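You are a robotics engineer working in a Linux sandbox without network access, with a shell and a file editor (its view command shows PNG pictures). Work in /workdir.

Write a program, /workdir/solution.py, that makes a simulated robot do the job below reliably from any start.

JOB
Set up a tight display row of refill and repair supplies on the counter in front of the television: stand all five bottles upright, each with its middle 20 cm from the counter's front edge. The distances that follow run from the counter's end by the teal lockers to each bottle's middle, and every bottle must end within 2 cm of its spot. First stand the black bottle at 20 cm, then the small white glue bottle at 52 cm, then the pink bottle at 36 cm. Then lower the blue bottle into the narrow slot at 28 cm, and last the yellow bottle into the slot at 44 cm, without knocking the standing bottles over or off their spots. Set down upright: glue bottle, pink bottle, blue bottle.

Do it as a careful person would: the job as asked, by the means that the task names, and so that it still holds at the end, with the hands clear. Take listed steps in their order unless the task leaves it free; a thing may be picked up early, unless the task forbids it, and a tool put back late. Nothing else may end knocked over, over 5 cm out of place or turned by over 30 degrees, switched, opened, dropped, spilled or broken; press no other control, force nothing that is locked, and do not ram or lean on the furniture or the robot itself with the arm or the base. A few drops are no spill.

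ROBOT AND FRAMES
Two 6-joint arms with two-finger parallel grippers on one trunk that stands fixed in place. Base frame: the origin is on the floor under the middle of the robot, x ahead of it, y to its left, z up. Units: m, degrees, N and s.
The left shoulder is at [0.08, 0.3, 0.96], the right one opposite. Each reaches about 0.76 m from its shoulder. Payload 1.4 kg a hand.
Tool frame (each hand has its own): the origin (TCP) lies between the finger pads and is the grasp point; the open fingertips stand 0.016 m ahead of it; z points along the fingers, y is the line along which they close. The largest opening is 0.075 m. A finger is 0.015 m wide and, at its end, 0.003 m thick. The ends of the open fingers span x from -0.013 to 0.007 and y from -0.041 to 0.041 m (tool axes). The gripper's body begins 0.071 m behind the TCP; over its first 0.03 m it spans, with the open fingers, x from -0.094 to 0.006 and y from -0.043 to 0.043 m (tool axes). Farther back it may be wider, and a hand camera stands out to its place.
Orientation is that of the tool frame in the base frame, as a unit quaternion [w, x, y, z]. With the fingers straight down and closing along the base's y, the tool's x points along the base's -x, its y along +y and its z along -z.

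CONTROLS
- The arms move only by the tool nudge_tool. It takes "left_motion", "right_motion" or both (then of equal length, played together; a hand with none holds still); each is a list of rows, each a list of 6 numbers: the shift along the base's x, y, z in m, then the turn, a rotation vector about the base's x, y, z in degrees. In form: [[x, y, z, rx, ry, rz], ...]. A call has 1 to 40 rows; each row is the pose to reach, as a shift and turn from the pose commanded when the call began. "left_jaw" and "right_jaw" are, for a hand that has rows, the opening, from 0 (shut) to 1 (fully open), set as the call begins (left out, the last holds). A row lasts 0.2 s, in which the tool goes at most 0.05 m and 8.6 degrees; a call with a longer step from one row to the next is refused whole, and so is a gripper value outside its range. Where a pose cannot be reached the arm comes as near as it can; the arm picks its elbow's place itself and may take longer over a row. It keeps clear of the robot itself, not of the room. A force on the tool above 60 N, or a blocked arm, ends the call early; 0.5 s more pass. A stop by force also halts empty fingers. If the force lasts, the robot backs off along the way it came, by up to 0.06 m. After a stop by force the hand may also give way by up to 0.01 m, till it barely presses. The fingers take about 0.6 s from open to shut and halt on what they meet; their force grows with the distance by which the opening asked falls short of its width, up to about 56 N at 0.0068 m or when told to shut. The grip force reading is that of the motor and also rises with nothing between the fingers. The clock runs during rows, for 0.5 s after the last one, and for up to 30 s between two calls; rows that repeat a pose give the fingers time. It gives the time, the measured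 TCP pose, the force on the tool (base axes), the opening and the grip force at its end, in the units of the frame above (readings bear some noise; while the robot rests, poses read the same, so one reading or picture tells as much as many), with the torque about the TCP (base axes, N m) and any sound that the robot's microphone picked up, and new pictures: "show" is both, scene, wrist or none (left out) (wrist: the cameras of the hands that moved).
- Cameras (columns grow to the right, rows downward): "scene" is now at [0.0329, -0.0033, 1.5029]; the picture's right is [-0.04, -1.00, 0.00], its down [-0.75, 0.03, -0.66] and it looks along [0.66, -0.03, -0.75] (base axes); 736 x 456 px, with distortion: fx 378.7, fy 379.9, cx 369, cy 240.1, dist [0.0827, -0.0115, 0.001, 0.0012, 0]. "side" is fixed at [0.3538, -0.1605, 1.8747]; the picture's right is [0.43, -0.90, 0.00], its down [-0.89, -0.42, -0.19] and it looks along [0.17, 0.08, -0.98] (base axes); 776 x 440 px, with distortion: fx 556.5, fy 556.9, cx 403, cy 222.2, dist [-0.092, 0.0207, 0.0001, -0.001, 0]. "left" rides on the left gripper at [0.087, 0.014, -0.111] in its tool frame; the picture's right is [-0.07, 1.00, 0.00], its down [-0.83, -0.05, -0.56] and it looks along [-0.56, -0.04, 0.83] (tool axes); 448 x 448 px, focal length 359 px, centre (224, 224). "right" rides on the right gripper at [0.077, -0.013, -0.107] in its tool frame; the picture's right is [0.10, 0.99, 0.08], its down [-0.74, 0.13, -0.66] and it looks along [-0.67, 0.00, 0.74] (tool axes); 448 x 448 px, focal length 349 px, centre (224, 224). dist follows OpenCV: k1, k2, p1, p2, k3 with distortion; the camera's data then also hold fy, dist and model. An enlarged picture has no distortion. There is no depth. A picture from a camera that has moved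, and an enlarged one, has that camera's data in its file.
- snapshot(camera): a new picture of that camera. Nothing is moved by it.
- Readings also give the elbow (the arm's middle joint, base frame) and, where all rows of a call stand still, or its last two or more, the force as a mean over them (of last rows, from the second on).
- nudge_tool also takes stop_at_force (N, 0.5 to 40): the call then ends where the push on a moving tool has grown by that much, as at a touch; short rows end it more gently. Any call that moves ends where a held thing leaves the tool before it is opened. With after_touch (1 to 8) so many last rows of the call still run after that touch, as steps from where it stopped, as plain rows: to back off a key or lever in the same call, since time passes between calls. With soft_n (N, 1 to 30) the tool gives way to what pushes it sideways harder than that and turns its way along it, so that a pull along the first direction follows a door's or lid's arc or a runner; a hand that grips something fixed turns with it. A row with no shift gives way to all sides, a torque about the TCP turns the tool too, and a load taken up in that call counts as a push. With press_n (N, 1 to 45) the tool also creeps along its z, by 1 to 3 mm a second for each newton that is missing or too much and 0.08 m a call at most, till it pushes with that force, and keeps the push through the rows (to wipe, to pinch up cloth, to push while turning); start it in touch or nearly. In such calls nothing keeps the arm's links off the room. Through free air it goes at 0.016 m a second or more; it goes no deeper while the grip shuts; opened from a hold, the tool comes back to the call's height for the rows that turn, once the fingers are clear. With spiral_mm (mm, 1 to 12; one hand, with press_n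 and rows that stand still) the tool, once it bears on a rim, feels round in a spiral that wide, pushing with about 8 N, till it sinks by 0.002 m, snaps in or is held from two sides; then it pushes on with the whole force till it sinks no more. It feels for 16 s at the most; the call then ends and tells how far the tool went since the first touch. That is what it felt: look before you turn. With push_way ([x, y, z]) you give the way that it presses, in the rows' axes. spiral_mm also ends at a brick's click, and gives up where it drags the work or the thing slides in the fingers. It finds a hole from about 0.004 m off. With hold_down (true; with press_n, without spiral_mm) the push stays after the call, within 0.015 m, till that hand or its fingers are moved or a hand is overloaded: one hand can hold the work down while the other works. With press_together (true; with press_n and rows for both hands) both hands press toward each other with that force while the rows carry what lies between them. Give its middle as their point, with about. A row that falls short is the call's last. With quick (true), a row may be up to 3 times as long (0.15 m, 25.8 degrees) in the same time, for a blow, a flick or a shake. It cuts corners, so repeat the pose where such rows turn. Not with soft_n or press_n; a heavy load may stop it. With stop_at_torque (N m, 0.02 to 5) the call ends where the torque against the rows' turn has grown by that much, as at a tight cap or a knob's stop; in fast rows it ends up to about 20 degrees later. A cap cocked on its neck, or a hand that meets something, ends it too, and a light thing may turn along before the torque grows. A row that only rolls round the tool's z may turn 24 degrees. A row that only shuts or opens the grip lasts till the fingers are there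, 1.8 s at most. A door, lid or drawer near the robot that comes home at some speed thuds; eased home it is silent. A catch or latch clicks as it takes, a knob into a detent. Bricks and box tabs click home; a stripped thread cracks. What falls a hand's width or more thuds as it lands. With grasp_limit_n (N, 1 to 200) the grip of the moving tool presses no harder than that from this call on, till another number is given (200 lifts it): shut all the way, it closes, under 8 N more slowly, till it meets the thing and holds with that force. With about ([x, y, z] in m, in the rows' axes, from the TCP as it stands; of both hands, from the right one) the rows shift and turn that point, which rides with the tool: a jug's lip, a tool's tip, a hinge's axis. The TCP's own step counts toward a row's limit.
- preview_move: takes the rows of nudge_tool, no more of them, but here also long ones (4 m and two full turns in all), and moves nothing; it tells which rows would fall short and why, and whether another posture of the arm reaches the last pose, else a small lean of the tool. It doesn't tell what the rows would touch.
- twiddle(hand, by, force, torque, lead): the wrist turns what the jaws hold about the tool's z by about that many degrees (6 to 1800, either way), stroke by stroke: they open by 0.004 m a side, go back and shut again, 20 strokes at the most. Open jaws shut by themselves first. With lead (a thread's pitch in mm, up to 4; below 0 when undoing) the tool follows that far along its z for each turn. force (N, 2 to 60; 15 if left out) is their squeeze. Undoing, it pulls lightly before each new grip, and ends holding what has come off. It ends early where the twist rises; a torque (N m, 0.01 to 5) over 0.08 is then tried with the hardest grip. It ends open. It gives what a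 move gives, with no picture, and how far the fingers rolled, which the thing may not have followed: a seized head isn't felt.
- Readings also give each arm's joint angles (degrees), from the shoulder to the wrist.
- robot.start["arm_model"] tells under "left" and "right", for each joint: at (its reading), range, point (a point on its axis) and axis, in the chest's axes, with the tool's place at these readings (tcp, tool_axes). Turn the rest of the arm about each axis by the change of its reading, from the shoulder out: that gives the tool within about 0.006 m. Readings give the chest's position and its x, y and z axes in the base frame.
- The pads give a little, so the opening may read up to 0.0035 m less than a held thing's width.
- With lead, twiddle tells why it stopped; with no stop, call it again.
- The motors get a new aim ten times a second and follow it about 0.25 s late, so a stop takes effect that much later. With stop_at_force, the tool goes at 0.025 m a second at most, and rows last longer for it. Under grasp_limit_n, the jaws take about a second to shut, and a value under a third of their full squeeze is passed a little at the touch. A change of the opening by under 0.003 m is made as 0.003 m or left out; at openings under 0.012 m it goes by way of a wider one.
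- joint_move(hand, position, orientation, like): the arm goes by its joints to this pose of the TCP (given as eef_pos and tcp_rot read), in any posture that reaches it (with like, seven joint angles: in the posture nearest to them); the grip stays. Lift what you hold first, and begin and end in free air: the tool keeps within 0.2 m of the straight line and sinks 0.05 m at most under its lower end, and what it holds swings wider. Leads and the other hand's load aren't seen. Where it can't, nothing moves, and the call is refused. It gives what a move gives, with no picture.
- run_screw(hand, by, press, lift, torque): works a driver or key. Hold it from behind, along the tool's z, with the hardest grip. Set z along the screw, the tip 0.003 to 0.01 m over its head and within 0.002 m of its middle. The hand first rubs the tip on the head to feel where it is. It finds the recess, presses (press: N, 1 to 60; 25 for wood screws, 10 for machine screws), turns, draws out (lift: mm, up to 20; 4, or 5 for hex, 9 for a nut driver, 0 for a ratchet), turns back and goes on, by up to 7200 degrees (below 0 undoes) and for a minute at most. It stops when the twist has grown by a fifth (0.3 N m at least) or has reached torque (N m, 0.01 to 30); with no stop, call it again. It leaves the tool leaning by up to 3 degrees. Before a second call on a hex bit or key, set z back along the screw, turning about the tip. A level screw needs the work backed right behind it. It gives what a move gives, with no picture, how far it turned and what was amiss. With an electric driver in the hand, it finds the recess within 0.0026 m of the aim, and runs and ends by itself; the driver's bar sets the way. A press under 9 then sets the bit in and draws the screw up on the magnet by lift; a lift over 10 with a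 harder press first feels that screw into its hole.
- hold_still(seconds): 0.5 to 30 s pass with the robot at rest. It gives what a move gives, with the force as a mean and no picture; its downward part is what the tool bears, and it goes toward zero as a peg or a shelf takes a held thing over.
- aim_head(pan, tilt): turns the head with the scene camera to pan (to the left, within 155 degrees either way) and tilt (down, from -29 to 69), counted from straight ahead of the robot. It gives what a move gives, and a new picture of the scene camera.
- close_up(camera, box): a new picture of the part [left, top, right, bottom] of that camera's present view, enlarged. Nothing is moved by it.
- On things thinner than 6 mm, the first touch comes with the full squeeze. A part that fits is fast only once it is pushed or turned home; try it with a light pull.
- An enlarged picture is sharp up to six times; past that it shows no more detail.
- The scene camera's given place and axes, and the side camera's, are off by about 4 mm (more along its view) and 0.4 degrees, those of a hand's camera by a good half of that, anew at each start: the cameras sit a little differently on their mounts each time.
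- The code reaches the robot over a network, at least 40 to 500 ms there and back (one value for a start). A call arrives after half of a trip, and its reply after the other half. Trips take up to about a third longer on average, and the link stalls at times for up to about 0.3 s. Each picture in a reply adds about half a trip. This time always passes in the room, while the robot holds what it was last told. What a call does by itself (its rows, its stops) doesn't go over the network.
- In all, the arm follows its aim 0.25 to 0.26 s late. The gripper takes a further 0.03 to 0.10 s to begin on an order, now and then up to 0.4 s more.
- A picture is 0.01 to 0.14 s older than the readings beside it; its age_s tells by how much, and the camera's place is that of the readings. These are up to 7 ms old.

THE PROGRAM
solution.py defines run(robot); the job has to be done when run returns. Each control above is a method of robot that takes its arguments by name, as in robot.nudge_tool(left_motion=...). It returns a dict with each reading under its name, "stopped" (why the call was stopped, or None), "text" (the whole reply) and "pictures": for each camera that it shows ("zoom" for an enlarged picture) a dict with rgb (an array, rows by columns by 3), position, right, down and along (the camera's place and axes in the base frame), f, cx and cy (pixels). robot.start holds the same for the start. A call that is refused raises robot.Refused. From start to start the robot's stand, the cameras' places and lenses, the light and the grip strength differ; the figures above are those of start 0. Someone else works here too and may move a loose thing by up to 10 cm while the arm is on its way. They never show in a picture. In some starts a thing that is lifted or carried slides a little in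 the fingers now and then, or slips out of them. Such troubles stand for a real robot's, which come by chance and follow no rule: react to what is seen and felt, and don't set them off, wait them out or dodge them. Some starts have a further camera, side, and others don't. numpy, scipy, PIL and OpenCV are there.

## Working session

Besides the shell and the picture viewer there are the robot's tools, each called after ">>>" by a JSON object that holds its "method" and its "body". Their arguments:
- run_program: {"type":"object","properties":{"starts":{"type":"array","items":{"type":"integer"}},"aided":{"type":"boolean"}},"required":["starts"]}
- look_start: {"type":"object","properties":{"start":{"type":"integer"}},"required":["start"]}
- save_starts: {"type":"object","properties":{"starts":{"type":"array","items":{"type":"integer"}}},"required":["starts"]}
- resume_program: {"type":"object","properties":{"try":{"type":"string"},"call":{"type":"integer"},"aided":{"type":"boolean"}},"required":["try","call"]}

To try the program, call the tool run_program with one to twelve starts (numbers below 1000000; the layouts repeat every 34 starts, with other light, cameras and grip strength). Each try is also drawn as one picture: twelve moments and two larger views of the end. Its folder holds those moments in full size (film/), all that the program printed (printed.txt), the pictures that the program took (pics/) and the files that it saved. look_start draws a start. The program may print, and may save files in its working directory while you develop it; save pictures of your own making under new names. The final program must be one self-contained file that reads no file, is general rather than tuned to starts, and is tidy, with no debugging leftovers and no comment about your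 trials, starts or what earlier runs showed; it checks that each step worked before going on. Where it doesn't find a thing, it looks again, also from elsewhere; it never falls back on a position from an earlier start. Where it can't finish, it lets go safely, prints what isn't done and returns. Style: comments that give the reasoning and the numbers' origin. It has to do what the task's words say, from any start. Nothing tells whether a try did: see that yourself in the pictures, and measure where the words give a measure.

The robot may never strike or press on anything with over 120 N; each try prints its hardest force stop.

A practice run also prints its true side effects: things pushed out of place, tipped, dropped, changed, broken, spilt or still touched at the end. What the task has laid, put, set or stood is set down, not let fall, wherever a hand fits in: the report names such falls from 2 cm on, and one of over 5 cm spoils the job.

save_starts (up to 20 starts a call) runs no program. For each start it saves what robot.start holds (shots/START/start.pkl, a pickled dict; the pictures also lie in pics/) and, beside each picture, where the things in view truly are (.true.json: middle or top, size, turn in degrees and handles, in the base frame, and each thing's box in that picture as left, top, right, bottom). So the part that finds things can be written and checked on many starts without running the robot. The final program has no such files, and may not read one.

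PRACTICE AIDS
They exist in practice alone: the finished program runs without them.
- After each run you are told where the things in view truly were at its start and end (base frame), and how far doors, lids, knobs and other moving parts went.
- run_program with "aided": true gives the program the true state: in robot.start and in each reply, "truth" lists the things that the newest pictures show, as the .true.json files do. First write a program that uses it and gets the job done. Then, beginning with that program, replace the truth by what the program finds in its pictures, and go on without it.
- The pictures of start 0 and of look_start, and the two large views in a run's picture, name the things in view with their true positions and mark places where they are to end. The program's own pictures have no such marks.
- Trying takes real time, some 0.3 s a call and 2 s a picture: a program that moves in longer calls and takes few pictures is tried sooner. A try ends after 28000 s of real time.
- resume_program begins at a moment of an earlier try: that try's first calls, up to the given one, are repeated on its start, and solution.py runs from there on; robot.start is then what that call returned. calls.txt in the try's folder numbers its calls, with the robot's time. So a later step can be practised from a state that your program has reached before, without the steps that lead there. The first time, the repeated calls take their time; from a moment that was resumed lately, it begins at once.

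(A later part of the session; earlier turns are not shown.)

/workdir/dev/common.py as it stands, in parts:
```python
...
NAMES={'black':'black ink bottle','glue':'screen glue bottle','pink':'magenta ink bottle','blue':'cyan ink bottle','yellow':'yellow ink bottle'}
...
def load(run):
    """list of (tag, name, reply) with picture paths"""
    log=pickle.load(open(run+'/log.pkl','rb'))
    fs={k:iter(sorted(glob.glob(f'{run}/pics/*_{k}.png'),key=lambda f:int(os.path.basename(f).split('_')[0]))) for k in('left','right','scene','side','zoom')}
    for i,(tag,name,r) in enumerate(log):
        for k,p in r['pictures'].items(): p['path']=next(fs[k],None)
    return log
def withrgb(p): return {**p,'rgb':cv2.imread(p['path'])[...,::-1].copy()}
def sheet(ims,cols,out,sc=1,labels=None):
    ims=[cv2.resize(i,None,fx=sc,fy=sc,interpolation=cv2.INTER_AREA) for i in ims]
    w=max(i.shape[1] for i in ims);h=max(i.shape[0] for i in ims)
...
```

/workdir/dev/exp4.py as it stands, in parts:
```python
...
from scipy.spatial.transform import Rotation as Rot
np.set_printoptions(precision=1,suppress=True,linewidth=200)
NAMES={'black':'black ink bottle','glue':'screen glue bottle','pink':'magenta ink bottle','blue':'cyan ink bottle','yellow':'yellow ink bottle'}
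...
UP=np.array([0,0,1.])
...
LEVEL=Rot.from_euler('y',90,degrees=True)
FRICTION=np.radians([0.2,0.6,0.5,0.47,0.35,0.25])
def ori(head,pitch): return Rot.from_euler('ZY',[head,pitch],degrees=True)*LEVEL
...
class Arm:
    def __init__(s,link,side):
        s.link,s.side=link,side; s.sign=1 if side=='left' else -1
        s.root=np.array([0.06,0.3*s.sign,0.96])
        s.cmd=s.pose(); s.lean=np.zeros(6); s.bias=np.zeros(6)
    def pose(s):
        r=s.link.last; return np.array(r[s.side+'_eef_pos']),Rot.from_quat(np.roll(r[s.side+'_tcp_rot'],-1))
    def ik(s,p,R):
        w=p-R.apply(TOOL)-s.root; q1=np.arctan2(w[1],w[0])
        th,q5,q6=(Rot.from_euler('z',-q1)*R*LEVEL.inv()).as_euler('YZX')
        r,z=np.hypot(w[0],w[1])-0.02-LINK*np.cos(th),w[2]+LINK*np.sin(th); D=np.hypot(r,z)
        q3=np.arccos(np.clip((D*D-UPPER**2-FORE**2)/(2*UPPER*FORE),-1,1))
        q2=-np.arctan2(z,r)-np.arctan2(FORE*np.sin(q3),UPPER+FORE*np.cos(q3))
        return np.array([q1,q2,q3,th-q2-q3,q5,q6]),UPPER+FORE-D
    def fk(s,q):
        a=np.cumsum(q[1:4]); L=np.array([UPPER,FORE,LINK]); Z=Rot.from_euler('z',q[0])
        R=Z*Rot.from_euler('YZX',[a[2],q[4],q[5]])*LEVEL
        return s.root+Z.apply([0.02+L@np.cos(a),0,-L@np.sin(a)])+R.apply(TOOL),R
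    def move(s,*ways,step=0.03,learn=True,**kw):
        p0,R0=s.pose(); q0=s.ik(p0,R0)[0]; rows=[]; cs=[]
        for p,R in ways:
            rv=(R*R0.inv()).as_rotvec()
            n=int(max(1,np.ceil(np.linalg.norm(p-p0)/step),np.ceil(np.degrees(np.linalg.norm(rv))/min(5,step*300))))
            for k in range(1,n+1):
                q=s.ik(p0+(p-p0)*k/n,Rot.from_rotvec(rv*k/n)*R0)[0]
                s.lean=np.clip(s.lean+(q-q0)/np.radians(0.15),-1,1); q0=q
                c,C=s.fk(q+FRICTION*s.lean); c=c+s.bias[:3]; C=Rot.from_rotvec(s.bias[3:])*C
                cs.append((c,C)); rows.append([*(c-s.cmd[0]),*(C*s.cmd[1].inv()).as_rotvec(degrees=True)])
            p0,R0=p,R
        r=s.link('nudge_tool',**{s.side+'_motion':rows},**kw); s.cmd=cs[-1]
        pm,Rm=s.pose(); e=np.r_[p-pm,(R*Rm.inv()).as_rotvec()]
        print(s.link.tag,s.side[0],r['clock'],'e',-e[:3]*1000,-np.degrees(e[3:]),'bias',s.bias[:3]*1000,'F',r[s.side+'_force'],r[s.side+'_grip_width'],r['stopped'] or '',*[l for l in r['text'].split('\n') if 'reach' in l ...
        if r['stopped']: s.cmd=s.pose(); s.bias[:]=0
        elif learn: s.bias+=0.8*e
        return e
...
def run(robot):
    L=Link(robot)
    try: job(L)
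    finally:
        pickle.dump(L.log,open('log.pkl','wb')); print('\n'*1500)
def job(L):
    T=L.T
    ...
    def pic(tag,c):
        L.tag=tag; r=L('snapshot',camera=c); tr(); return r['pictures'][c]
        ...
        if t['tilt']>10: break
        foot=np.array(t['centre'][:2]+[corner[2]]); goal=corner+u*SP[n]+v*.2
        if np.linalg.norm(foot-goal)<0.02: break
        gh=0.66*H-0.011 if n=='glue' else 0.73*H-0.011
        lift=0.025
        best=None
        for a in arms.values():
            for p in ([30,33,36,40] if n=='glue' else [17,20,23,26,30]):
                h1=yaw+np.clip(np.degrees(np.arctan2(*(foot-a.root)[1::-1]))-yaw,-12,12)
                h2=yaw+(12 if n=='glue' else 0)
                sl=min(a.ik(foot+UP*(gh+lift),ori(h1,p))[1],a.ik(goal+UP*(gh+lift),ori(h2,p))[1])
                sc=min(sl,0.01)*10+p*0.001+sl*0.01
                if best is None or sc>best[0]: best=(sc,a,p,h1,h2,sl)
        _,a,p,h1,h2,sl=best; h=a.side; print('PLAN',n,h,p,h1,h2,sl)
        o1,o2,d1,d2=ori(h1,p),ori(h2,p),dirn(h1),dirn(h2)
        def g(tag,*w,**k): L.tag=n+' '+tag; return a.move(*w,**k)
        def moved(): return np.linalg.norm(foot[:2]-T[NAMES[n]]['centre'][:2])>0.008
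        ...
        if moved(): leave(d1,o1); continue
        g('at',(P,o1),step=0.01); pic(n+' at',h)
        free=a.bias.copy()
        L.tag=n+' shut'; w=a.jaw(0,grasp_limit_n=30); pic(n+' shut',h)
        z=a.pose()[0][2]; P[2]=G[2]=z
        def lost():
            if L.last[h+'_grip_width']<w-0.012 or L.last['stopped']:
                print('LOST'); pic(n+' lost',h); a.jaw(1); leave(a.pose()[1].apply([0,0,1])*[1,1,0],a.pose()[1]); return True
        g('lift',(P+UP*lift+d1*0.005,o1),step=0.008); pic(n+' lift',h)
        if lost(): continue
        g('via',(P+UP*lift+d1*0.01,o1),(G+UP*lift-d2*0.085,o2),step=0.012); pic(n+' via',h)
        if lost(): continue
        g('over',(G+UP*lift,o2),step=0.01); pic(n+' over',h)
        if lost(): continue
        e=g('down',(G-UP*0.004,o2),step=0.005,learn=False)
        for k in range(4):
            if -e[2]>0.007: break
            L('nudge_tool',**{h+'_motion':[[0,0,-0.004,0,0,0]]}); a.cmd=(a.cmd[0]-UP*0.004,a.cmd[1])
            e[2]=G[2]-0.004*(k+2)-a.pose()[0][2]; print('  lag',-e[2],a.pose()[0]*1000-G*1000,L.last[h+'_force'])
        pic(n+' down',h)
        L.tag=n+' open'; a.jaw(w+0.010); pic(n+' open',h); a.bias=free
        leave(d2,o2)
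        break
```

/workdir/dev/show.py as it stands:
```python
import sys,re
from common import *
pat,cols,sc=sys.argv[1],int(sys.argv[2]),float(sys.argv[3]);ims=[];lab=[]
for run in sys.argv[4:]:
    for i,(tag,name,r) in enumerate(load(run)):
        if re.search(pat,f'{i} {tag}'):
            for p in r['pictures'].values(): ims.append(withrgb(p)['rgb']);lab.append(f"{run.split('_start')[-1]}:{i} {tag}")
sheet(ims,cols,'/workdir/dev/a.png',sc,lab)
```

View /workdir/dev/a.png

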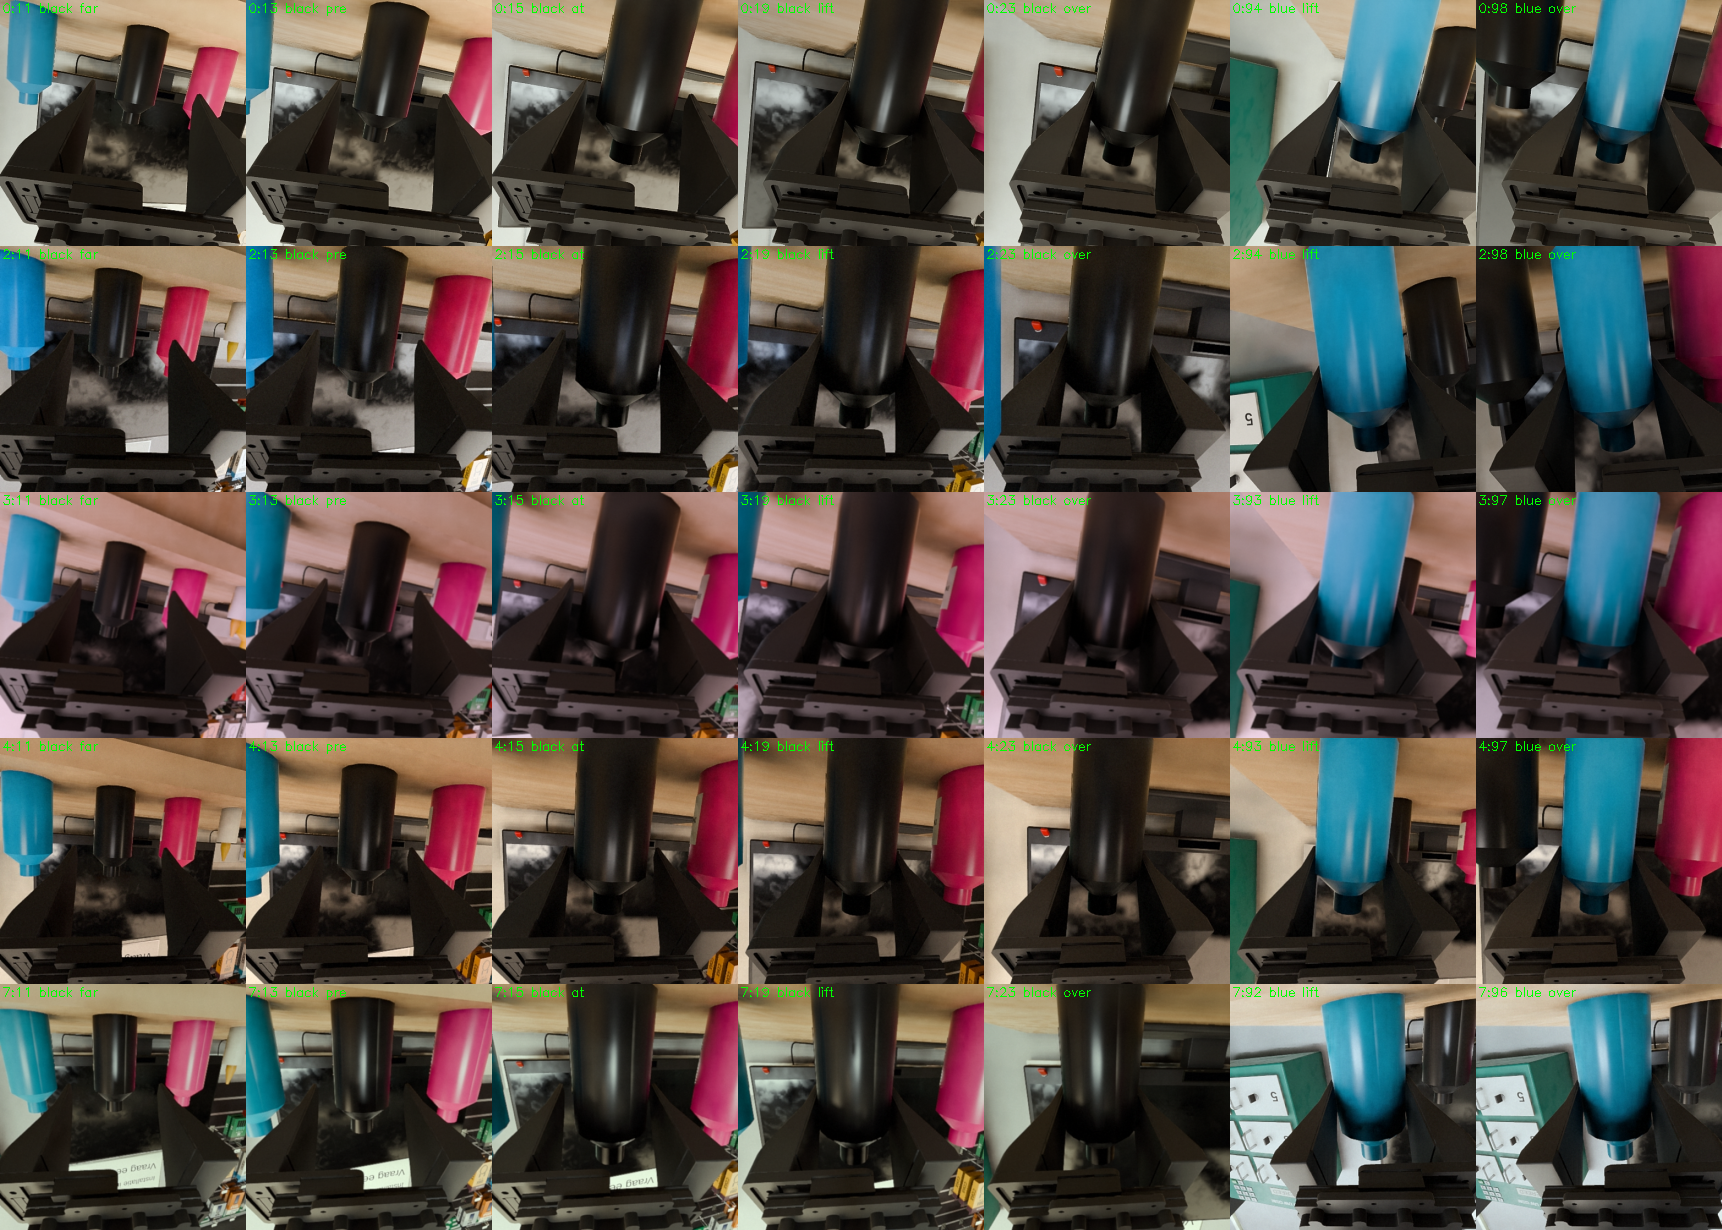

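```bash
cd /workdir; python3 - <<'E'
s=open('dev/exp4.py').read()
s=s.replace("np.set_printoptions(precision=1","OUT=open('out.txt','w')\nimport builtins\ndef print(*a): builtins.print(*a,file=OUT,flush=True)\nnp.set_printoptions(precision=1")
s=s.replace("; print('\\n'*1500)","")
s=s.replace("s.bias=np.zeros(6)\n","s.bias=np.zeros(6); s.load=0\n",1)
s=s.replace("    def move(s,*ways,step=0.03,learn=True,**kw):","""    def lever(s,q):
        z=s.fk(q)[0][2]; return np.array([s.fk(q+1e-4*e)[0][2]-z for e in np.eye(6)])*1e4
    def move(s,*ways,step=0.03,learn=True,hold=False,**kw):""")
s=s.replace("q=s.ik(p0+(p-p0)*k/n,Rot.from_rotvec(rv*k/n)*R0)[0]","pk,Rk=p0+(p-p0)*k/n,Rot.from_rotvec(rv*k/n)*R0; q=s.ik(pk,Rk)[0]")
s=s.replace("c,C=s.fk(q+FRICTION*s.lean); c=c+s.bias[:3]; C=Rot.from_rotvec(s.bias[3:])*C","lv=s.lever(q); qc=s.ik(pk+s.bias[:3],Rot.from_rotvec(s.bias[3:])*Rk)[0]+FRICTION*s.lean+s.load*lv/K; qc[2]=max(qc[2],0.06); c,C=s.fk(qc)")
s=s.replace("FRICTION=np","K=np.array([80,80,80,10,10,10.])\nFRICTION=np",1)
s=s.replace("elif learn: s.bias+=0.8*e","elif hold: s.load=max(0,s.load+0.8*e[2]/(lv@(lv/K)))\n        elif learn: s.bias+=0.5*e")
s=s.replace("if r['stopped']: s.cmd","if r['stopped'] or 'out of reach' in r['text']: s.cmd")
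s=s.replace("'bias',s.bias[:3]*1000,","'bias',s.bias[:3]*1000,'load',round(s.load,2),")
s=s.replace("        g('lift',(P+UP*lift+d1*0.005,o1),step=0.008); pic(n+' lift',h)","""        a.load=0.5 if n=='glue' else 1.5
        e=g('lift',(P+UP*lift+d1*0.005,o1),step=0.008,hold=True)
        if e[2]>0.005 and not L.last['stopped']: g('lift',(P+UP*lift+d1*0.005,o1),step=0.008,hold=True)
        pic(n+' lift',h)""")
s=s.replace("step=0.012); pic(n+' via'","step=0.012,hold=True); pic(n+' via'").replace("step=0.01); pic(n+' over'","step=0.01,hold=True); pic(n+' over'")
a=s.index("        e=g('down'");b=s.index("        pic(n+' down',h)")
s=s[:a]+"""        g('down',(G,o2),step=0.005,learn=False); a.load=0
        g('down2',(G-UP*0.005,o2),step=0.002,learn=False)
"""+s[b:]
s=s.replace("print('LOST'); pic","print('LOST'); a.load=0; pic")
s=s.replace("-yaw,-12,12)","-yaw,-12 if n!='blue' else -30,12)")
open('solution.py','w').write(s)
E
cp solution.py dev/exp5.py
```

```text
(no output)
```

>>> {"method": "run_program", "body": {"starts": [5,6,41,11,12,13,14,16,18,20,21,32], "aided": true}}

```text
start 5: the program ran to its end; ended at 186 s after 132 calls; force stops 0; side effects: none; picture: runs/008_start5/film.png
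truly, at the start (base frame, m): black ink bottle middle [0.522, -0.105, 0.947], turned 101.0 degrees; demo counter top top [0.71, 0.807, 0.889], turned -88.0 degrees; screen glue bottle middle [0.517, 0.126, 0.935], turned 101.0 degrees; magenta ink bottle middle [0.497, 0.017, 0.947], turned 107.0 degrees; cyan ink bottle middle [0.549, -0.232, 0.947], turned 111.0 degrees; yellow ink bottle middle [0.509, 0.24, 0.947], turned 84.0 degrees; AA battery pack middle [0.602, 0.508, 0.899], turned -122.0 degrees; demo counter speaker left door middle [0.467, 0.323, 0.477], turned to 0.0 degrees (shut 0.0, open 110.0)
truly, at the end (base frame, m): black ink bottle middle [0.652, -0.14, 0.947], turned 85.0 degrees; demo counter top top [0.71, 0.807, 0.889], turned -88.0 degrees; screen glue bottle middle [0.648, 0.178, 0.935], turned 129.0 degrees; magenta ink bottle middle [0.65, 0.02, 0.947], turned 118.0 degrees; cyan ink bottle middle [0.651, -0.058, 0.947], turned 108.0 degrees; yellow ink bottle middle [0.647, 0.098, 0.947], turned 94.0 degrees; phone case pack middle [0.54, 0.733, 0.898], turned -142.0 degrees; AA battery pack middle [0.602, 0.508, 0.899], turned -122.0 degrees
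truly, parts that move: demo counter speaker left door turns from 0 (shut) to 110 (open) degrees: 0 at the start, 0 to 0 on the way, 0 at the end; television power switch turns from 0 (shut) to 50 (open) degrees: -0 at the start, -0 to -0 on the way, -0 at the end; media box power switch turns from 0 (shut) to 50 (open) degrees: 0 at the start, 0 to 0 on the way, 0 at the end; media box next channel key slides from 0 (shut) to 2 (open) mm: -0 at the start, -0 to -0 on the way, -0 at the end

start 6: the program ran to its end; ended at 205 s after 132 calls; force stops 0; side effects: none; picture: runs/008_start6/film.png
truly, at the start (base frame, m): black ink bottle middle [0.538, -0.104, 0.946], turned 108.0 degrees; demo counter top top [0.733, 0.814, 0.887], turned -87.0 degrees; screen glue bottle middle [0.534, 0.147, 0.934], turned 79.0 degrees; magenta ink bottle middle [0.552, 0.002, 0.946], turned 107.0 degrees; cyan ink bottle middle [0.566, -0.233, 0.946], turned 108.0 degrees; yellow ink bottle middle [0.54, 0.263, 0.946], turned 94.0 degrees; AA battery pack middle [0.595, 0.434, 0.897], turned -95.0 degrees; demo counter speaker left door middle [0.498, 0.326, 0.475], turned to 0.0 degrees (shut 0.0, open 110.0)
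truly, at the end (base frame, m): black ink bottle middle [0.695, -0.139, 0.946], turned 99.0 degrees; demo counter top top [0.733, 0.814, 0.887], turned -87.0 degrees; screen glue bottle middle [0.68, 0.18, 0.934], turned 103.0 degrees; magenta ink bottle middle [0.685, 0.017, 0.946], turned 117.0 degrees; cyan ink bottle middle [0.696, -0.058, 0.946], turned 108.0 degrees; yellow ink bottle middle [0.685, 0.097, 0.946], turned 103.0 degrees; AA battery pack middle [0.595, 0.434, 0.897], turned -95.0 degrees; phone case pack middle [0.609, 0.712, 0.896], turned -136.0 degrees
truly, parts that move: demo counter speaker left door turns from 0 (shut) to 110 (open) degrees: 0 at the start, 0 to 0 on the way, 0 at the end; television power switch turns from 0 (shut) to 50 (open) degrees: -0 at the start, -0 to -0 on the way, -0 at the end; media box power switch turns from 0 (shut) to 50 (open) degrees: 0 at the start, 0 to 0 on the way, 0 at the end; media box next channel key slides from 0 (shut) to 2 (open) mm: -0 at the start, -0 to -0 on the way, -0 at the end

start 41: the program ran to its end; ended at 201 s after 136 calls; force stops 0; side effects: none; picture: runs/008_start41/film.png
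truly, at the start (base frame, m): black ink bottle middle [0.588, -0.036, 0.937], turned 84.0 degrees; demo counter top top [0.751, 0.892, 0.873], turned -85.0 degrees; screen glue bottle middle [0.588, 0.198, 0.923], turned 96.0 degrees; magenta ink bottle middle [0.578, 0.083, 0.937], turned 108.0 degrees; cyan ink bottle middle [0.618, -0.146, 0.937], turned 104.0 degrees; yellow ink bottle middle [0.59, 0.316, 0.937], turned 96.0 degrees; AA battery pack middle [0.651, 0.527, 0.883], turned -109.0 degrees
truly, at the end (base frame, m): black ink bottle middle [0.745, -0.06, 0.937], turned 77.0 degrees; demo counter top top [0.751, 0.892, 0.873], turned -85.0 degrees; screen glue bottle middle [0.72, 0.256, 0.923], turned 120.0 degrees; magenta ink bottle middle [0.738, 0.099, 0.937], turned 107.0 degrees; cyan ink bottle middle [0.718, 0.023, 0.937], turned 157.0 degrees; yellow ink bottle middle [0.727, 0.176, 0.937], turned 99.0 degrees; AA battery pack middle [0.651, 0.527, 0.883], turned -109.0 degrees
truly, parts that move: television power switch turns from 0 (shut) to 50 (open) degrees: -0 at the start, -0 to -0 on the way, -0 at the end; media box power switch turns from 0 (shut) to 50 (open) degrees: 0 at the start, 0 to 0 on the way, 0 at the end; media box next channel key slides from 0 (shut) to 2 (open) mm: -0 at the start, -0 to -0 on the way, -0 at the end

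start 11: the program ran to its end; ended at 165 s after 136 calls; force stops 0; side effects: none; picture: runs/008_start11/film.png
truly, at the start (base frame, m): black ink bottle middle [0.526, -0.023, 0.944], turned 90.0 degrees; demo counter top top [0.816, 0.88, 0.884], turned -94.0 degrees; screen glue bottle middle [0.525, 0.239, 0.932], turned 68.0 degrees; magenta ink bottle middle [0.534, 0.117, 0.944], turned 103.0 degrees; cyan ink bottle middle [0.52, -0.14, 0.944], turned 78.0 degrees; yellow ink bottle middle [0.578, 0.345, 0.944], turned 99.0 degrees; AA battery pack middle [0.668, 0.567, 0.894], turned -91.0 degrees
truly, at the end (base frame, m): black ink bottle middle [0.66, -0.06, 0.944], turned 78.0 degrees; demo counter top top [0.816, 0.88, 0.884], turned -94.0 degrees; screen glue bottle middle [0.688, 0.255, 0.932], turned 81.0 degrees; magenta ink bottle middle [0.672, 0.095, 0.944], turned 115.0 degrees; cyan ink bottle middle [0.663, 0.016, 0.944], turned 104.0 degrees; yellow ink bottle middle [0.677, 0.175, 0.944], turned 89.0 degrees; AA battery pack middle [0.668, 0.567, 0.894], turned -91.0 degrees
truly, parts that move: television power switch turns from 0 (shut) to 50 (open) degrees: -0 at the start, -0 to -0 on the way, -0 at the end; media box power switch turns from 0 (shut) to 50 (open) degrees: 0 at the start, 0 to 0 on the way, 0 at the end; media box next channel key slides from 0 (shut) to 2 (open) mm: -0 at the start, -0 to -0 on the way, -0 at the end

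start 12: the program ran to its end; ended at 192 s after 133 calls; force stops 0; side effects: none; picture: runs/008_start12/film.png
truly, at the start (base frame, m): black ink bottle middle [0.551, 0.011, 0.941], turned 99.0 degrees; demo counter top top [0.834, 0.896, 0.882], turned -94.0 degrees; screen glue bottle middle [0.555, 0.241, 0.929], turned 87.0 degrees; magenta ink bottle middle [0.566, 0.122, 0.941], turned 101.0 degrees; cyan ink bottle middle [0.553, -0.13, 0.941], turned 69.0 degrees; yellow ink bottle middle [0.576, 0.353, 0.941], turned 102.0 degrees; AA battery pack middle [0.65, 0.648, 0.892], turned -82.0 degrees
truly, at the end (base frame, m): black ink bottle middle [0.681, -0.045, 0.941], turned 87.0 degrees; demo counter top top [0.834, 0.896, 0.882], turned -94.0 degrees; screen glue bottle middle [0.704, 0.27, 0.929], turned 103.0 degrees; magenta ink bottle middle [0.691, 0.11, 0.941], turned 113.0 degrees; cyan ink bottle middle [0.689, 0.028, 0.941], turned 100.0 degrees; yellow ink bottle middle [0.697, 0.191, 0.941], turned 96.0 degrees; AA battery pack middle [0.65, 0.648, 0.892], turned -82.0 degrees
truly, parts that move: television power switch turns from 0 (shut) to 50 (open) degrees: -0 at the start, -0 to -0 on the way, -0 at the end; media box power switch turns from 0 (shut) to 50 (open) degrees: 0 at the start, 0 to 0 on the way, 0 at the end

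start 13: the program ran to its end; ended at 184 s after 136 calls; force stops 0; side effects: none; picture: runs/008_start13/film.png
truly, at the start (base frame, m): black ink bottle middle [0.511, -0.171, 0.947], turned 108.0 degrees; demo counter top top [0.694, 0.746, 0.886], turned -86.0 degrees; screen glue bottle middle [0.499, 0.064, 0.934], turned 101.0 degrees; magenta ink bottle middle [0.521, -0.056, 0.947], turned 78.0 degrees; cyan ink bottle middle [0.547, -0.309, 0.947], turned 108.0 degrees; yellow ink bottle middle [0.521, 0.195, 0.947], turned 107.0 degrees; AA battery pack middle [0.576, 0.404, 0.896], turned -46.0 degrees; demo counter speaker left door middle [0.465, 0.254, 0.474], turned to 0.0 degrees (shut 0.0, open 110.0); media box power switch middle [0.778, 0.481, 0.934], turned to 0.0 degrees (shut 0.0, open 50.0); demo counter speaker right door middle [0.495, -0.194, 0.474], turned to 0.0 degrees (shut 0.0, open 110.0); media box next channel key middle [0.772, 0.54, 0.927], slid to -0.0 (shut 0.0, open 0.002)
truly, at the end (base frame, m): black ink bottle middle [0.669, -0.205, 0.947], turned 96.0 degrees; demo counter top top [0.694, 0.746, 0.886], turned -86.0 degrees; screen glue bottle middle [0.651, 0.109, 0.934], turned 125.0 degrees; magenta ink bottle middle [0.66, -0.044, 0.947], turned 67.0 degrees; cyan ink bottle middle [0.665, -0.126, 0.947], turned 113.0 degrees; yellow ink bottle middle [0.654, 0.028, 0.947], turned 118.0 degrees; phone case pack middle [0.542, 0.646, 0.895], turned -108.0 degrees; AA battery pack middle [0.576, 0.404, 0.896], turned -46.0 degrees
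truly, parts that move: demo counter speaker left door turns from 0 (shut) to 110 (open) degrees: 0 at the start, 0 to 0 on the way, 0 at the end; media box power switch turns from 0 (shut) to 50 (open) degrees: 0 at the start, 0 to 0 on the way, 0 at the end; demo counter speaker right door turns from 0 (shut) to 110 (open) degrees: 0 at the start, 0 to 0 on the way, 0 at the end; media box next channel key slides from 0 (shut) to 2 (open) mm: -0 at the start, -0 to -0 on the way, -0 at the end; television power switch turns from 0 (shut) to 50 (open) degrees: -0 at the start, -0 to -0 on the way, -0 at the end

start 14: the program ran to its end; ended at 176 s after 134 calls; force stops 0; side effects: none; picture: runs/008_start14/film.png
truly, at the start (base frame, m): black ink bottle middle [0.541, 0.102, 0.947], turned 84.0 degrees; demo counter top top [0.709, 1.021, 0.889], turned -86.0 degrees; screen glue bottle middle [0.536, 0.332, 0.935], turned 106.0 degrees; magenta ink bottle middle [0.54, 0.226, 0.947], turned 108.0 degrees; cyan ink bottle middle [0.585, -0.026, 0.947], turned 92.0 degrees; yellow ink bottle middle [0.54, 0.469, 0.947], turned 82.0 degrees; speaker box middle [0.612, 0.253, 0.532], turned -85.0 degrees
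truly, at the end (base frame, m): black ink bottle middle [0.691, 0.067, 0.947], turned 96.0 degrees; demo counter top top [0.709, 1.021, 0.889], turned -86.0 degrees; screen glue bottle middle [0.669, 0.386, 0.935], turned 118.0 degrees; magenta ink bottle middle [0.676, 0.226, 0.947], turned 119.0 degrees; cyan ink bottle middle [0.684, 0.15, 0.947], turned 121.0 degrees; yellow ink bottle middle [0.671, 0.308, 0.947], turned 69.0 degrees; AA battery pack middle [0.565, 0.734, 0.899], turned 40.0 degrees
truly, parts that move: television power switch turns from 0 (shut) to 50 (open) degrees: -0 at the start, -0 to -0 on the way, -0 at the end; media box power switch turns from 0 (shut) to 50 (open) degrees: 0 at the start, 0 to 0 on the way, 0 at the end; media box next channel key slides from 0 (shut) to 2 (open) mm: -0 at the start, -0 to -0 on the way, -0 at the end

start 16: the program ran to its end; ended at 211 s after 155 calls; force stops 0; side effects: none; picture: runs/008_start16/film.png
truly, at the start (base frame, m): black ink bottle middle [0.577, -0.205, 0.946], turned 81.0 degrees; demo counter top top [0.713, 0.716, 0.888], turned -84.0 degrees; screen glue bottle middle [0.558, 0.019, 0.934], turned 104.0 degrees; magenta ink bottle middle [0.57, -0.092, 0.946], turned 100.0 degrees; cyan ink bottle middle [0.612, -0.333, 0.946], turned 83.0 degrees; yellow ink bottle middle [0.572, 0.155, 0.946], turned 91.0 degrees; AA battery pack middle [0.604, 0.377, 0.898], turned -37.0 degrees; phone case pack middle [0.577, 0.655, 0.897], turned -59.0 degrees; demo counter speaker left door middle [0.502, 0.216, 0.476], turned to 0.0 degrees (shut 0.0, open 110.0); media box power switch middle [0.806, 0.453, 0.935], turned to 0.0 degrees (shut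 0.0, open 50.0); demo counter speaker right door middle [0.547, -0.23, 0.476], turned to 0.0 degrees (shut 0.0, open 110.0)
truly, at the end (base frame, m): black ink bottle middle [0.719, -0.238, 0.946], turned 76.0 degrees; demo counter top top [0.713, 0.716, 0.888], turned -84.0 degrees; screen glue bottle middle [0.674, 0.094, 0.934], turned 133.0 degrees; magenta ink bottle middle [0.705, -0.073, 0.946], turned 84.0 degrees; cyan ink bottle middle [0.711, -0.151, 0.946], turned 89.0 degrees; yellow ink bottle middle [0.693, 0.006, 0.946], turned 81.0 degrees; phone case pack middle [0.577, 0.655, 0.897], turned -59.0 degrees; AA battery pack middle [0.604, 0.377, 0.898], turned -37.0 degrees
truly, parts that move: demo counter speaker left door turns from 0 (shut) to 110 (open) degrees: 0 at the start, 0 to 0 on the way, 0 at the end; media box power switch turns from 0 (shut) to 50 (open) degrees: 0 at the start, 0 to 0 on the way, 0 at the end; demo counter speaker right door turns from 0 (shut) to 110 (open) degrees: 0 at the start, 0 to 0 on the way, 0 at the end; television power switch turns from 0 (shut) to 50 (open) degrees: -0 at the start, -0 to -0 on the way, -0 at the end; media box next channel key slides from 0 (shut) to 2 (open) mm: -0 at the start, -0 to -0 on the way, -0 at the end

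start 18: the program ran to its end; ended at 204 s after 136 calls; force stops 0; side effects: none; picture: runs/008_start18/film.png
truly, at the start (base frame, m): black ink bottle middle [0.557, -0.132, 0.943], turned 74.0 degrees; demo counter top top [0.758, 0.79, 0.879], turned -89.0 degrees; screen glue bottle middle [0.538, 0.129, 0.93], turned 84.0 degrees; magenta ink bottle middle [0.537, 0.002, 0.943], turned 104.0 degrees; cyan ink bottle middle [0.561, -0.249, 0.943], turned 89.0 degrees; yellow ink bottle middle [0.556, 0.222, 0.943], turned 89.0 degrees; AA battery pack middle [0.612, 0.54, 0.889], turned -127.0 degrees; demo counter speaker left door middle [0.508, 0.31, 0.467], turned to 0.0 degrees (shut 0.0, open 110.0)
truly, at the end (base frame, m): black ink bottle middle [0.686, -0.158, 0.943], turned 63.0 degrees; demo counter top top [0.758, 0.79, 0.879], turned -89.0 degrees; screen glue bottle middle [0.68, 0.158, 0.93], turned 109.0 degrees; magenta ink bottle middle [0.682, 0.003, 0.943], turned 93.0 degrees; cyan ink bottle middle [0.686, -0.079, 0.943], turned 85.0 degrees; yellow ink bottle middle [0.684, 0.076, 0.943], turned 102.0 degrees; AA battery pack middle [0.612, 0.54, 0.889], turned -127.0 degrees; phone case pack middle [0.62, 0.74, 0.888], turned -28.0 degrees
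truly, parts that move: demo counter speaker left door turns from 0 (shut) to 110 (open) degrees: 0 at the start, 0 to 0 on the way, 0 at the end; television power switch turns from 0 (shut) to 50 (open) degrees: -0 at the start, -0 to -0 on the way, -0 at the end; media box power switch turns from 0 (shut) to 50 (open) degrees: 0 at the start, 0 to 0 on the way, 0 at the end

start 20: the program ran to its end; ended at 169 s after 136 calls; force stops 0; side effects: none; picture: runs/008_start20/film.png
truly, at the start (base frame, m): black ink bottle middle [0.552, -0.013, 0.938], turned 97.0 degrees; demo counter top top [0.872, 0.882, 0.876], turned -96.0 degrees; screen glue bottle middle [0.563, 0.248, 0.925], turned 89.0 degrees; magenta ink bottle middle [0.575, 0.125, 0.938], turned 102.0 degrees; cyan ink bottle middle [0.56, -0.114, 0.938], turned 102.0 degrees; yellow ink bottle middle [0.613, 0.348, 0.938], turned 66.0 degrees; AA battery pack middle [0.657, 0.558, 0.885], turned -129.0 degrees
truly, at the end (base frame, m): black ink bottle middle [0.686, -0.055, 0.938], turned 85.0 degrees; demo counter top top [0.872, 0.882, 0.876], turned -96.0 degrees; screen glue bottle middle [0.719, 0.266, 0.925], turned 101.0 degrees; magenta ink bottle middle [0.696, 0.1, 0.938], turned 111.0 degrees; cyan ink bottle middle [0.689, 0.018, 0.938], turned 135.0 degrees; yellow ink bottle middle [0.707, 0.181, 0.938], turned 55.0 degrees; AA battery pack middle [0.657, 0.558, 0.885], turned -129.0 degrees
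truly, parts that move: television power switch turns from 0 (shut) to 50 (open) degrees: -0 at the start, -0 to -0 on the way, -0 at the end; media box power switch turns from 0 (shut) to 50 (open) degrees: 0 at the start, 0 to 0 on the way, 0 at the end; media box next channel key slides from 0 (shut) to 2 (open) mm: -0 at the start, -0 to -0 on the way, -0 at the end

start 21: the program ran to its end; ended at 161 s after 132 calls; force stops 0; side effects: none; picture: runs/008_start21/film.png
truly, at the start (base frame, m): black ink bottle middle [0.548, 0.069, 0.947], turned 102.0 degrees; demo counter top top [0.899, 0.951, 0.882], turned -97.0 degrees; screen glue bottle middle [0.581, 0.308, 0.933], turned 95.0 degrees; magenta ink bottle middle [0.567, 0.192, 0.947], turned 93.0 degrees; cyan ink bottle middle [0.575, -0.044, 0.947], turned 102.0 degrees; yellow ink bottle middle [0.62, 0.44, 0.947], turned 88.0 degrees; AA battery pack middle [0.695, 0.624, 0.892], turned -53.0 degrees; speaker box middle [0.653, 0.217, 0.525], turned -96.0 degrees
truly, at the end (base frame, m): black ink bottle middle [0.701, 0.021, 0.947], turned 119.0 degrees; demo counter top top [0.899, 0.951, 0.882], turned -97.0 degrees; screen glue bottle middle [0.736, 0.338, 0.933], turned 99.0 degrees; magenta ink bottle middle [0.719, 0.18, 0.947], turned 98.0 degrees; cyan ink bottle middle [0.717, 0.097, 0.947], turned 138.0 degrees; yellow ink bottle middle [0.731, 0.263, 0.947], turned 75.0 degrees; AA battery pack middle [0.695, 0.624, 0.892], turned -53.0 degrees
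truly, parts that move: television power switch turns from 0 (shut) to 50 (open) degrees: -0 at the start, -0 to -0 on the way, -0 at the end; media box power switch turns from 0 (shut) to 50 (open) degrees: 0 at the start, 0 to 0 on the way, 0 at the end; media box next channel key slides from 0 (shut) to 2 (open) mm: -0 at the start, -0 to -0 on the way, -0 at the end

start 32: the program ran to its end; ended at 177 s after 136 calls; force stops 0; side effects: none; picture: runs/008_start32/film.png
truly, at the start (base frame, m): black ink bottle middle [0.555, -0.11, 0.935], turned 102.0 degrees; demo counter top top [0.705, 0.827, 0.878], turned -84.0 degrees; screen glue bottle middle [0.545, 0.147, 0.923], turned 111.0 degrees; magenta ink bottle middle [0.557, 0.031, 0.935], turned 105.0 degrees; cyan ink bottle middle [0.607, -0.23, 0.935], turned 85.0 degrees; yellow ink bottle middle [0.548, 0.267, 0.935], turned 83.0 degrees; AA battery pack middle [0.566, 0.541, 0.888], turned -137.0 degrees; demo counter speaker left door middle [0.493, 0.328, 0.466], turned to 0.0 degrees (shut 0.0, open 110.0)
truly, at the end (base frame, m): black ink bottle middle [0.72, -0.128, 0.935], turned 90.0 degrees; screen glue bottle middle [0.693, 0.196, 0.923], turned 136.0 degrees; magenta ink bottle middle [0.698, 0.033, 0.935], turned 114.0 degrees; cyan ink bottle middle [0.712, -0.05, 0.935], turned 83.0 degrees; yellow ink bottle middle [0.693, 0.11, 0.935], turned 89.0 degrees; AA battery pack middle [0.566, 0.541, 0.888], turned -137.0 degrees; phone case pack middle [0.587, 0.801, 0.887], turned -37.0 degrees
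truly, parts that move: demo counter speaker left door turns from 0 (shut) to 110 (open) degrees: 0 at the start, 0 to 0 on the way, 0 at the end; television power switch turns from 0 (shut) to 50 (open) degrees: -0 at the start, -0 to -0 on the way, -0 at the end; media box power switch turns from 0 (shut) to 50 (open) degrees: 0 at the start, 0 to 0 on the way, 0 at the end; media box next channel key slides from 0 (shut) to 2 (open) mm: -0 at the start, -0 to -0 on the way, -0 at the end
```

```bash
cd /workdir; for d in runs/008_*; do echo -n "${d#*start} "; grep -E 'RESULT|LOST' $d/out.txt | sed 's/RESULT//; s/  */ /g' | tr '\n' ' '; grep -c 'out of reach' $d/out.txt; done; grep -B12 -A3 LOST runs/008_start16/out.txt | sed 's/  */ /g' | cut -c1-200; cat > dev/slip.py <<'E'
import sys
from common import *
for run in sys.argv[1:]:
    log=load(run);o=run.split('_start')[-1]+': '
    for tag,name,r in log:
        if name=='snapshot' and tag.split()[-1] in('shut','lift','via','over','down'):
            n=tag.split()[0];h=list(r['pictures'])[0]
            t=[t for t in r['truth'] if t['name']==NAMES[n]]
            if not t: continue
            d=(np.array(t[0]['centre'])-r[h+'_eef_pos'])*1000
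            if 'shut' in tag: d0=d;o+=f" |{n[:3]} "
            else: o+=f"{d[2]-d0[2]:.0f}/{t[0]['tilt']} "
    print(o)
E
cd dev; python3 slip.py ../runs/00[78]_*
```

```text
11  black [0. 1.4]  glue [ 5.7 -2.8]  pink [ 0.9 -3.2]  blue [-2.5 -2.4]  yellow [ 0.3 -3. ] 0
12  black [3. 0.4]  glue [ 3.7 -3.8]  pink [ 1.9 -4.2]  blue [ 5.5 -6.4]  yellow [ 2.3 -3. ] 0
13  black [2.2 2.9]  glue [ 5.3 -2.4]  pink [3.8 4.2]  blue [3.5 2. ]  yellow [ 3. -3.6] 0
14  black [ 5.5 -0. ]  glue [ 5.8 -0.3]  pink [ 1.7 -0.6]  blue [4.1 3.2]  yellow [2.3 1.5] 0
16  black [1.1 0.2]  glue [-12.1 13.8] LOST  pink [-117. 1.]  pink [3. 6.]  blue [1.1 7.6]  yellow [-1. 5.4] 0
18  black [1.4 3.4]  glue [ 1. -0.5]  pink [0.2 4.5]  blue [2.8 2.4]  yellow [ 3.6 -2.5] 0
20  black [ 2.8 -1.6]  glue [2.4 1.1]  pink [-3.9 -5.7]  blue [-2.6 -8.2]  yellow [-1.3 -4.3] 0
21  black [7.1 2. ]  glue [3.1 1.3]  pink [5.6 2.1]  blue [13.4 -1.5]  yellow [7.9 5.7] 0
32  black [ 5.2 -0.8]  glue [11.7 5. ]  pink [-0.1 1.1]  blue [ 5.6 -2.4]  yellow [ 3.3 -1.5] 0
41  black [0.9 2.2]  glue [ 3.7 -0.6]  pink [ 7.8 -3.2]  blue [-19.2 5.5]  yellow [ 3.8 -0.9] 0
5  black [-1.2 5.6]  glue [6. 3.8]  pink [2.4 5.7]  blue [0.6 7.6]  yellow [2.2 3.7] 0
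6  black [2.2 0.4]  glue [ 3.9 -0.2]  pink [ 0.5 -3.4]  blue [7.3 1.5]  yellow [ 4.7 -3.3] 0
PLAN pink right 26 17.70422623236827 5.704226232368272 0.018072801414896478
pink hover r 82.0 e [-0.4 -0.6 -0.6] [-0.4 0. -0.2] bias [-0.2 1. 1.7] load 0 F [-3.8, -3.1, -4.5] 0.075 
pink far r 84.1 e [-1.3 1.7 0.9] [-0.2 -0.1 -0. ] bias [0. 1.3 2. ] load 0 F [0.4, 1.6, 4.1] 0.075 
pink pre r 86.1 e [0.7 0. 0.5] [-0.2 -0.1 -0. ] bias [0.7 0.5 1.6] load 0 F [-7.5, -2.9, -2.4] 0.075 
pink at r 88.2 e [-0.6 1.3 1.6] [ 0.1 -0.1 0.1] bias [0.3 0.5 1.3] load 0 F [-3.7, -0.4, 1.6] 0.075 
pink shut 90.6 [0.569, -0.0912, 0.9653] 0.0526 26.3 
 truth pink shut pink [0.569, -0.089, 0.946, 0, 99.0]
pink lift r 92.4 e [-0.3 -1.2 -5.1] [-0.4 0.4 -0. ] bias [ 0.6 -0.2 0.5] load 1.5 F [-0.4, 0.1, -5.3] 0.0526 
pink lift r 93.3 e [ 1.2 -0.5 -0.7] [-0.1 0.2 -0.2] bias [ 0.6 -0.2 0.5] load 1.92 F [-1.2, 0.1, -5.4] 0.0526 
 truth pink lift pink [0.574, -0.088, 0.969, 1, 99.0]
pink via r 95.9 e [-4. -0.4 20.2] [ 1.4 -3.7 3. ] bias [ 0.6 -0.2 0.5] load 1.97 F [-2.4, -0.4, -0.2] 0.0164 stopped in row 4 (right hand): the held thing left the tool; the commanded pose is now the 
 truth pink via pink [0.585, -0.078, 0.946, 0, 89.0]
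LOST
pink lost 98.0 [0.6113, -0.0879, 1.0106] 0.0748 0.0 
pink back r 99.7 e [-0.4 0.5 -3.1] [-0.1 0.2 0.2] bias [0. 0. 0.] load 0 F [8.5, 3.2, 1.4] 0.0748 
pink away r 105.0 e [ 0.2 -1.6 -3. ] [0.4 0.3 0.1] bias [ 0.2 -0.2 1.5] load 0 F [-0.2, 3.7, -4.4] 0.0748 Traceback (most recent call last):
  File "/workdir/dev/slip.py", line 10, in <module>
    d=(np.array(t[0]['centre'])-r[h+'_eef_pos'])*1000
                                ~^^^^^^^^^^^^^^
KeyError: 'right_eef_pos'
```

```bash
cd /workdir/dev; python3 - <<'E'
s=open('common.py').read()
s=s.replace("""        for k,p in r['pictures'].items(): p['path']=next(fs[k],None)
""","""        for k,p in r['pictures'].items(): p['path']=next(fs[k],None)
        if 'left_eef_pos' in r: last=r
        else:
            for k in last: r.setdefault(k,last[k])
""")
open('common.py','w').write(s)
E
python3 slip.py ../runs/00[78]_*; grep -A22 'PLAN glue' ../runs/008_start16/out.txt | sed 's/  */ /g; s/bias.*load/load/' | cut -c1-200 | tail -19; python3 show.py '^. (end|corner|front)|^7 survey' 4 0.62 ../runs/00[78]_start{3,4,5,13,14,21}
```

```text
0:  |bla -2/1 -1/1 -1/1 -1/1  |glu -1/1 -0/1 -1/1 -1/1  |pin -1/2 -0/0 -1/0 -0/1  |blu -1/2 0/1 0/0 1/1  |yel -0/2 -0/1 -0/1 -0/1 
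2:  |bla -1/3 -1/1 -1/1 -0/0  |glu -1/2 -1/0 -1/0 -1/1  |pin -2/4 -1/2 -1/1 -2/0  |blu -1/4 -1/3 1/1 0/1  |yel -1/3 -2/2 -2/1 -2/0 
3:  |bla -0/5 -1/4 -0/3 0/3  |glu -2/1 -2/1 -5/2 -3/2  |pin -0/7 -0/5 -1/4 -1/4  |blu -1/5 -0/6 -2/5 -1/4  |yel -0/9 1/7 1/6 1/4 
4:  |bla -1/4 -1/1 -2/1 -2/0  |glu -1/1 -1/1 -1/0 -1/2  |pin -1/4 -1/2 -2/1 -2/1  |blu -1/5 -2/2 -2/1 -3/0  |yel -1/5 -4/2 -5/2 -5/1 
7:  |bla -2/4 -1/3 -6/2 -5/2  |glu -0/2 1/1 1/1 0/2  |pin -2/4 -1/0 -2/0 -3/2  |blu 0/0 0/0 0/1 
9:  |bla -2/1 -2/1 -2/2 -2/1  |glu -1/1 1/1 0/1 0/2  |pin -2/4 -1/1 -2/1 -1/2  |blu -2/3 -1/1 -2/1 -2/1  |yel -2/2 -2/4 -3/3 -3/2 
11:  |bla -2/1 0/0 -1/0 -1/0  |glu -1/0 -1/0 -1/0 -1/2  |pin -2/1 -1/0 -2/0 -1/0  |blu -2/1 1/1 2/1 2/0  |yel -1/0 -1/0 -2/0 -0/0 
12:  |bla -2/0 0/0 -1/0 0/0  |glu -1/1 -1/2 -1/2 -1/2  |pin -2/0 0/1 -1/0 -1/0  |blu -0/1 -3/1 -8/2 -7/3  |yel -1/0 -1/1 -2/1 -1/1 
13:  |bla -2/0 -0/0 -1/1 0/1  |glu -0/0 -1/1 -0/1 -0/2  |pin -2/1 -0/0 -1/0 -1/1  |blu -2/2 -2/1 -2/1 -1/1  |yel -2/1 -5/0 -5/1 -4/1 
14:  |bla -1/1 0/0 -1/0 -1/1  |glu -1/0 -1/0 -1/0 -0/2  |pin -2/0 -1/1 -2/0 -1/0  |blu -1/1 0/1 0/0 2/1  |yel -2/1 -1/1 -2/1 0/0 
16:  |bla -1/1 -1/0 -1/0 -0/0  |glu -2/0 2/2 -3/4 -4/1  |pin -1/1 -45/0  |pin -2/0 -0/0 -5/2 -3/3  |blu -2/1 -4/2 -4/2 -3/2  |yel -0/1 2/1 2/1 3/0 
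18:  |bla -2/1 -1/0 -1/1 1/1  |glu -1/1 -0/0 -0/1 -0/1  |pin -2/0 -1/1 -2/1 0/0  |blu -1/2 -2/0 -2/0 -0/0  |yel -2/1 -1/1 -3/1 -1/1 
20:  |bla -2/1 -1/0 -2/0 0/0  |glu -0/3 -0/2 -3/2 -1/2  |pin -1/0 -0/1 -1/1 0/0  |blu -2/1 -1/1 -1/1 1/1  |yel -1/2 0/0 -2/0 0/0 
21:  |bla -2/1 -0/3 -1/2 -1/3  |glu -0/0 -0/0 -1/0 -2/1  |pin -1/1 -1/0 -2/0 -2/1  |blu -1/1 -26/0 -27/1 -25/0  |yel -2/2 -1/2 -2/2 -2/3 
32:  |bla -1/0 -1/1 -1/1 -1/2  |glu -14/3 -12/3 -12/3 -12/6  |pin -2/1 -1/1 -1/0 -0/2  |blu -2/1 -2/1 -2/0 -1/1  |yel -2/1 -0/2 -2/1 -2/0 
41:  |bla -4/0 -2/1 -5/1 -3/2  |glu -1/0 1/1 0/1 -0/2  |pin -17/3 -16/4 -17/4 -15/6  |blu -3/1 -19/6 -9/6 -19/5  |yel -3/1 -0/1 -1/1 -1/1 
5:  |bla 0/0 -0/1 -1/1 0/0  |glu -0/4 1/5 1/4 0/4  |pin -1/3 0/3 -1/3 -1/2  |blu -0/0 -2/1 -2/1 -1/1  |yel -2/1 -2/3 -3/2 -2/2 
6:  |bla -0/0 0/0 -1/1 -0/1  |glu -2/0 -2/1 -4/1 -2/2  |pin -0/0 -1/1 -1/1 0/1  |blu -0/1 -3/1 -3/1 -2/1  |yel -0/0 -2/1 -4/1 -2/1 
glue at l 53.0 e [-0.2 0.9 1. ] [ 0. -0.2 -0.2] load 0 F [-8.5, 6.1, -1.2] 0.075 
glue shut 56.1 [0.5557, 0.0195, 0.9388] 0.0292 27.2 
 truth glue shut glue [0.558, 0.032, 0.934, 0, 108.0]
glue lift l 57.9 e [ 0.5 -0.4 -0.3] [ 0.2 0.4 -0.1] load 0.5 F [-2.5, -0.4, -3.0] 0.0292 
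 truth glue lift glue [0.564, 0.03, 0.957, 0, 108.0]
glue via l 60.7 e [ 0.2 -0.5 2.6] [-0.3 -0.1 0.2] load 0.53 F [1.5, -1.2, 0.3] 0.029 
 truth glue via glue [0.606, 0.061, 0.964, 2, 132.0]
glue over l 63.4 e [-10.8 4.5 -20.7] [1.2 2.8 0.4] load 0.27 F [-3.3, 0.6, 0.5] 0.029 
 truth glue over glue [0.658, 0.099, 0.935, 4, 133.0]
glue down l 65.1 e [ 4.9 -1.5 15.5] [-1. -2.2 0.3] load 2.07 F [5.4, -3.0, -1.1] 0.029 
glue down2 l 68.1 e [ 3.1 -0.3 9.4] [-0.4 -1. 0.2] load 0 F [-5.8, 2.6, 0.7] 0.029 
 truth glue down glue [0.674, 0.093, 0.934, 1, 133.0]
glue open 69.6 [0.6861, 0.0797, 0.9412] 0.039 0.1 
 truth glue open glue [0.674, 0.094, 0.934, 0, 133.0]
glue back l 71.8 e [-0.3 -0.3 -5.5] [0.1 0.4 0.2] load 0 F [7.5, -4.8, 1.8] 0.039 
glue away l 77.8 e [ 1.5 0.6 -1.9] [-0.5 0.1 0.1] load 0 F [-1.4, -4.0, -3.9] 0.075 
RESULT glue [-12.1 13.8]
PLAN pink right 26 17.70422623236827 5.704226232368272 0.018072801414896478
pink hover r 82.0 e [-0.4 -0.6 -0.6] [-0.4 0. -0.2] load 0 F [-3.8, -3.1, -4.5] 0.075 
```

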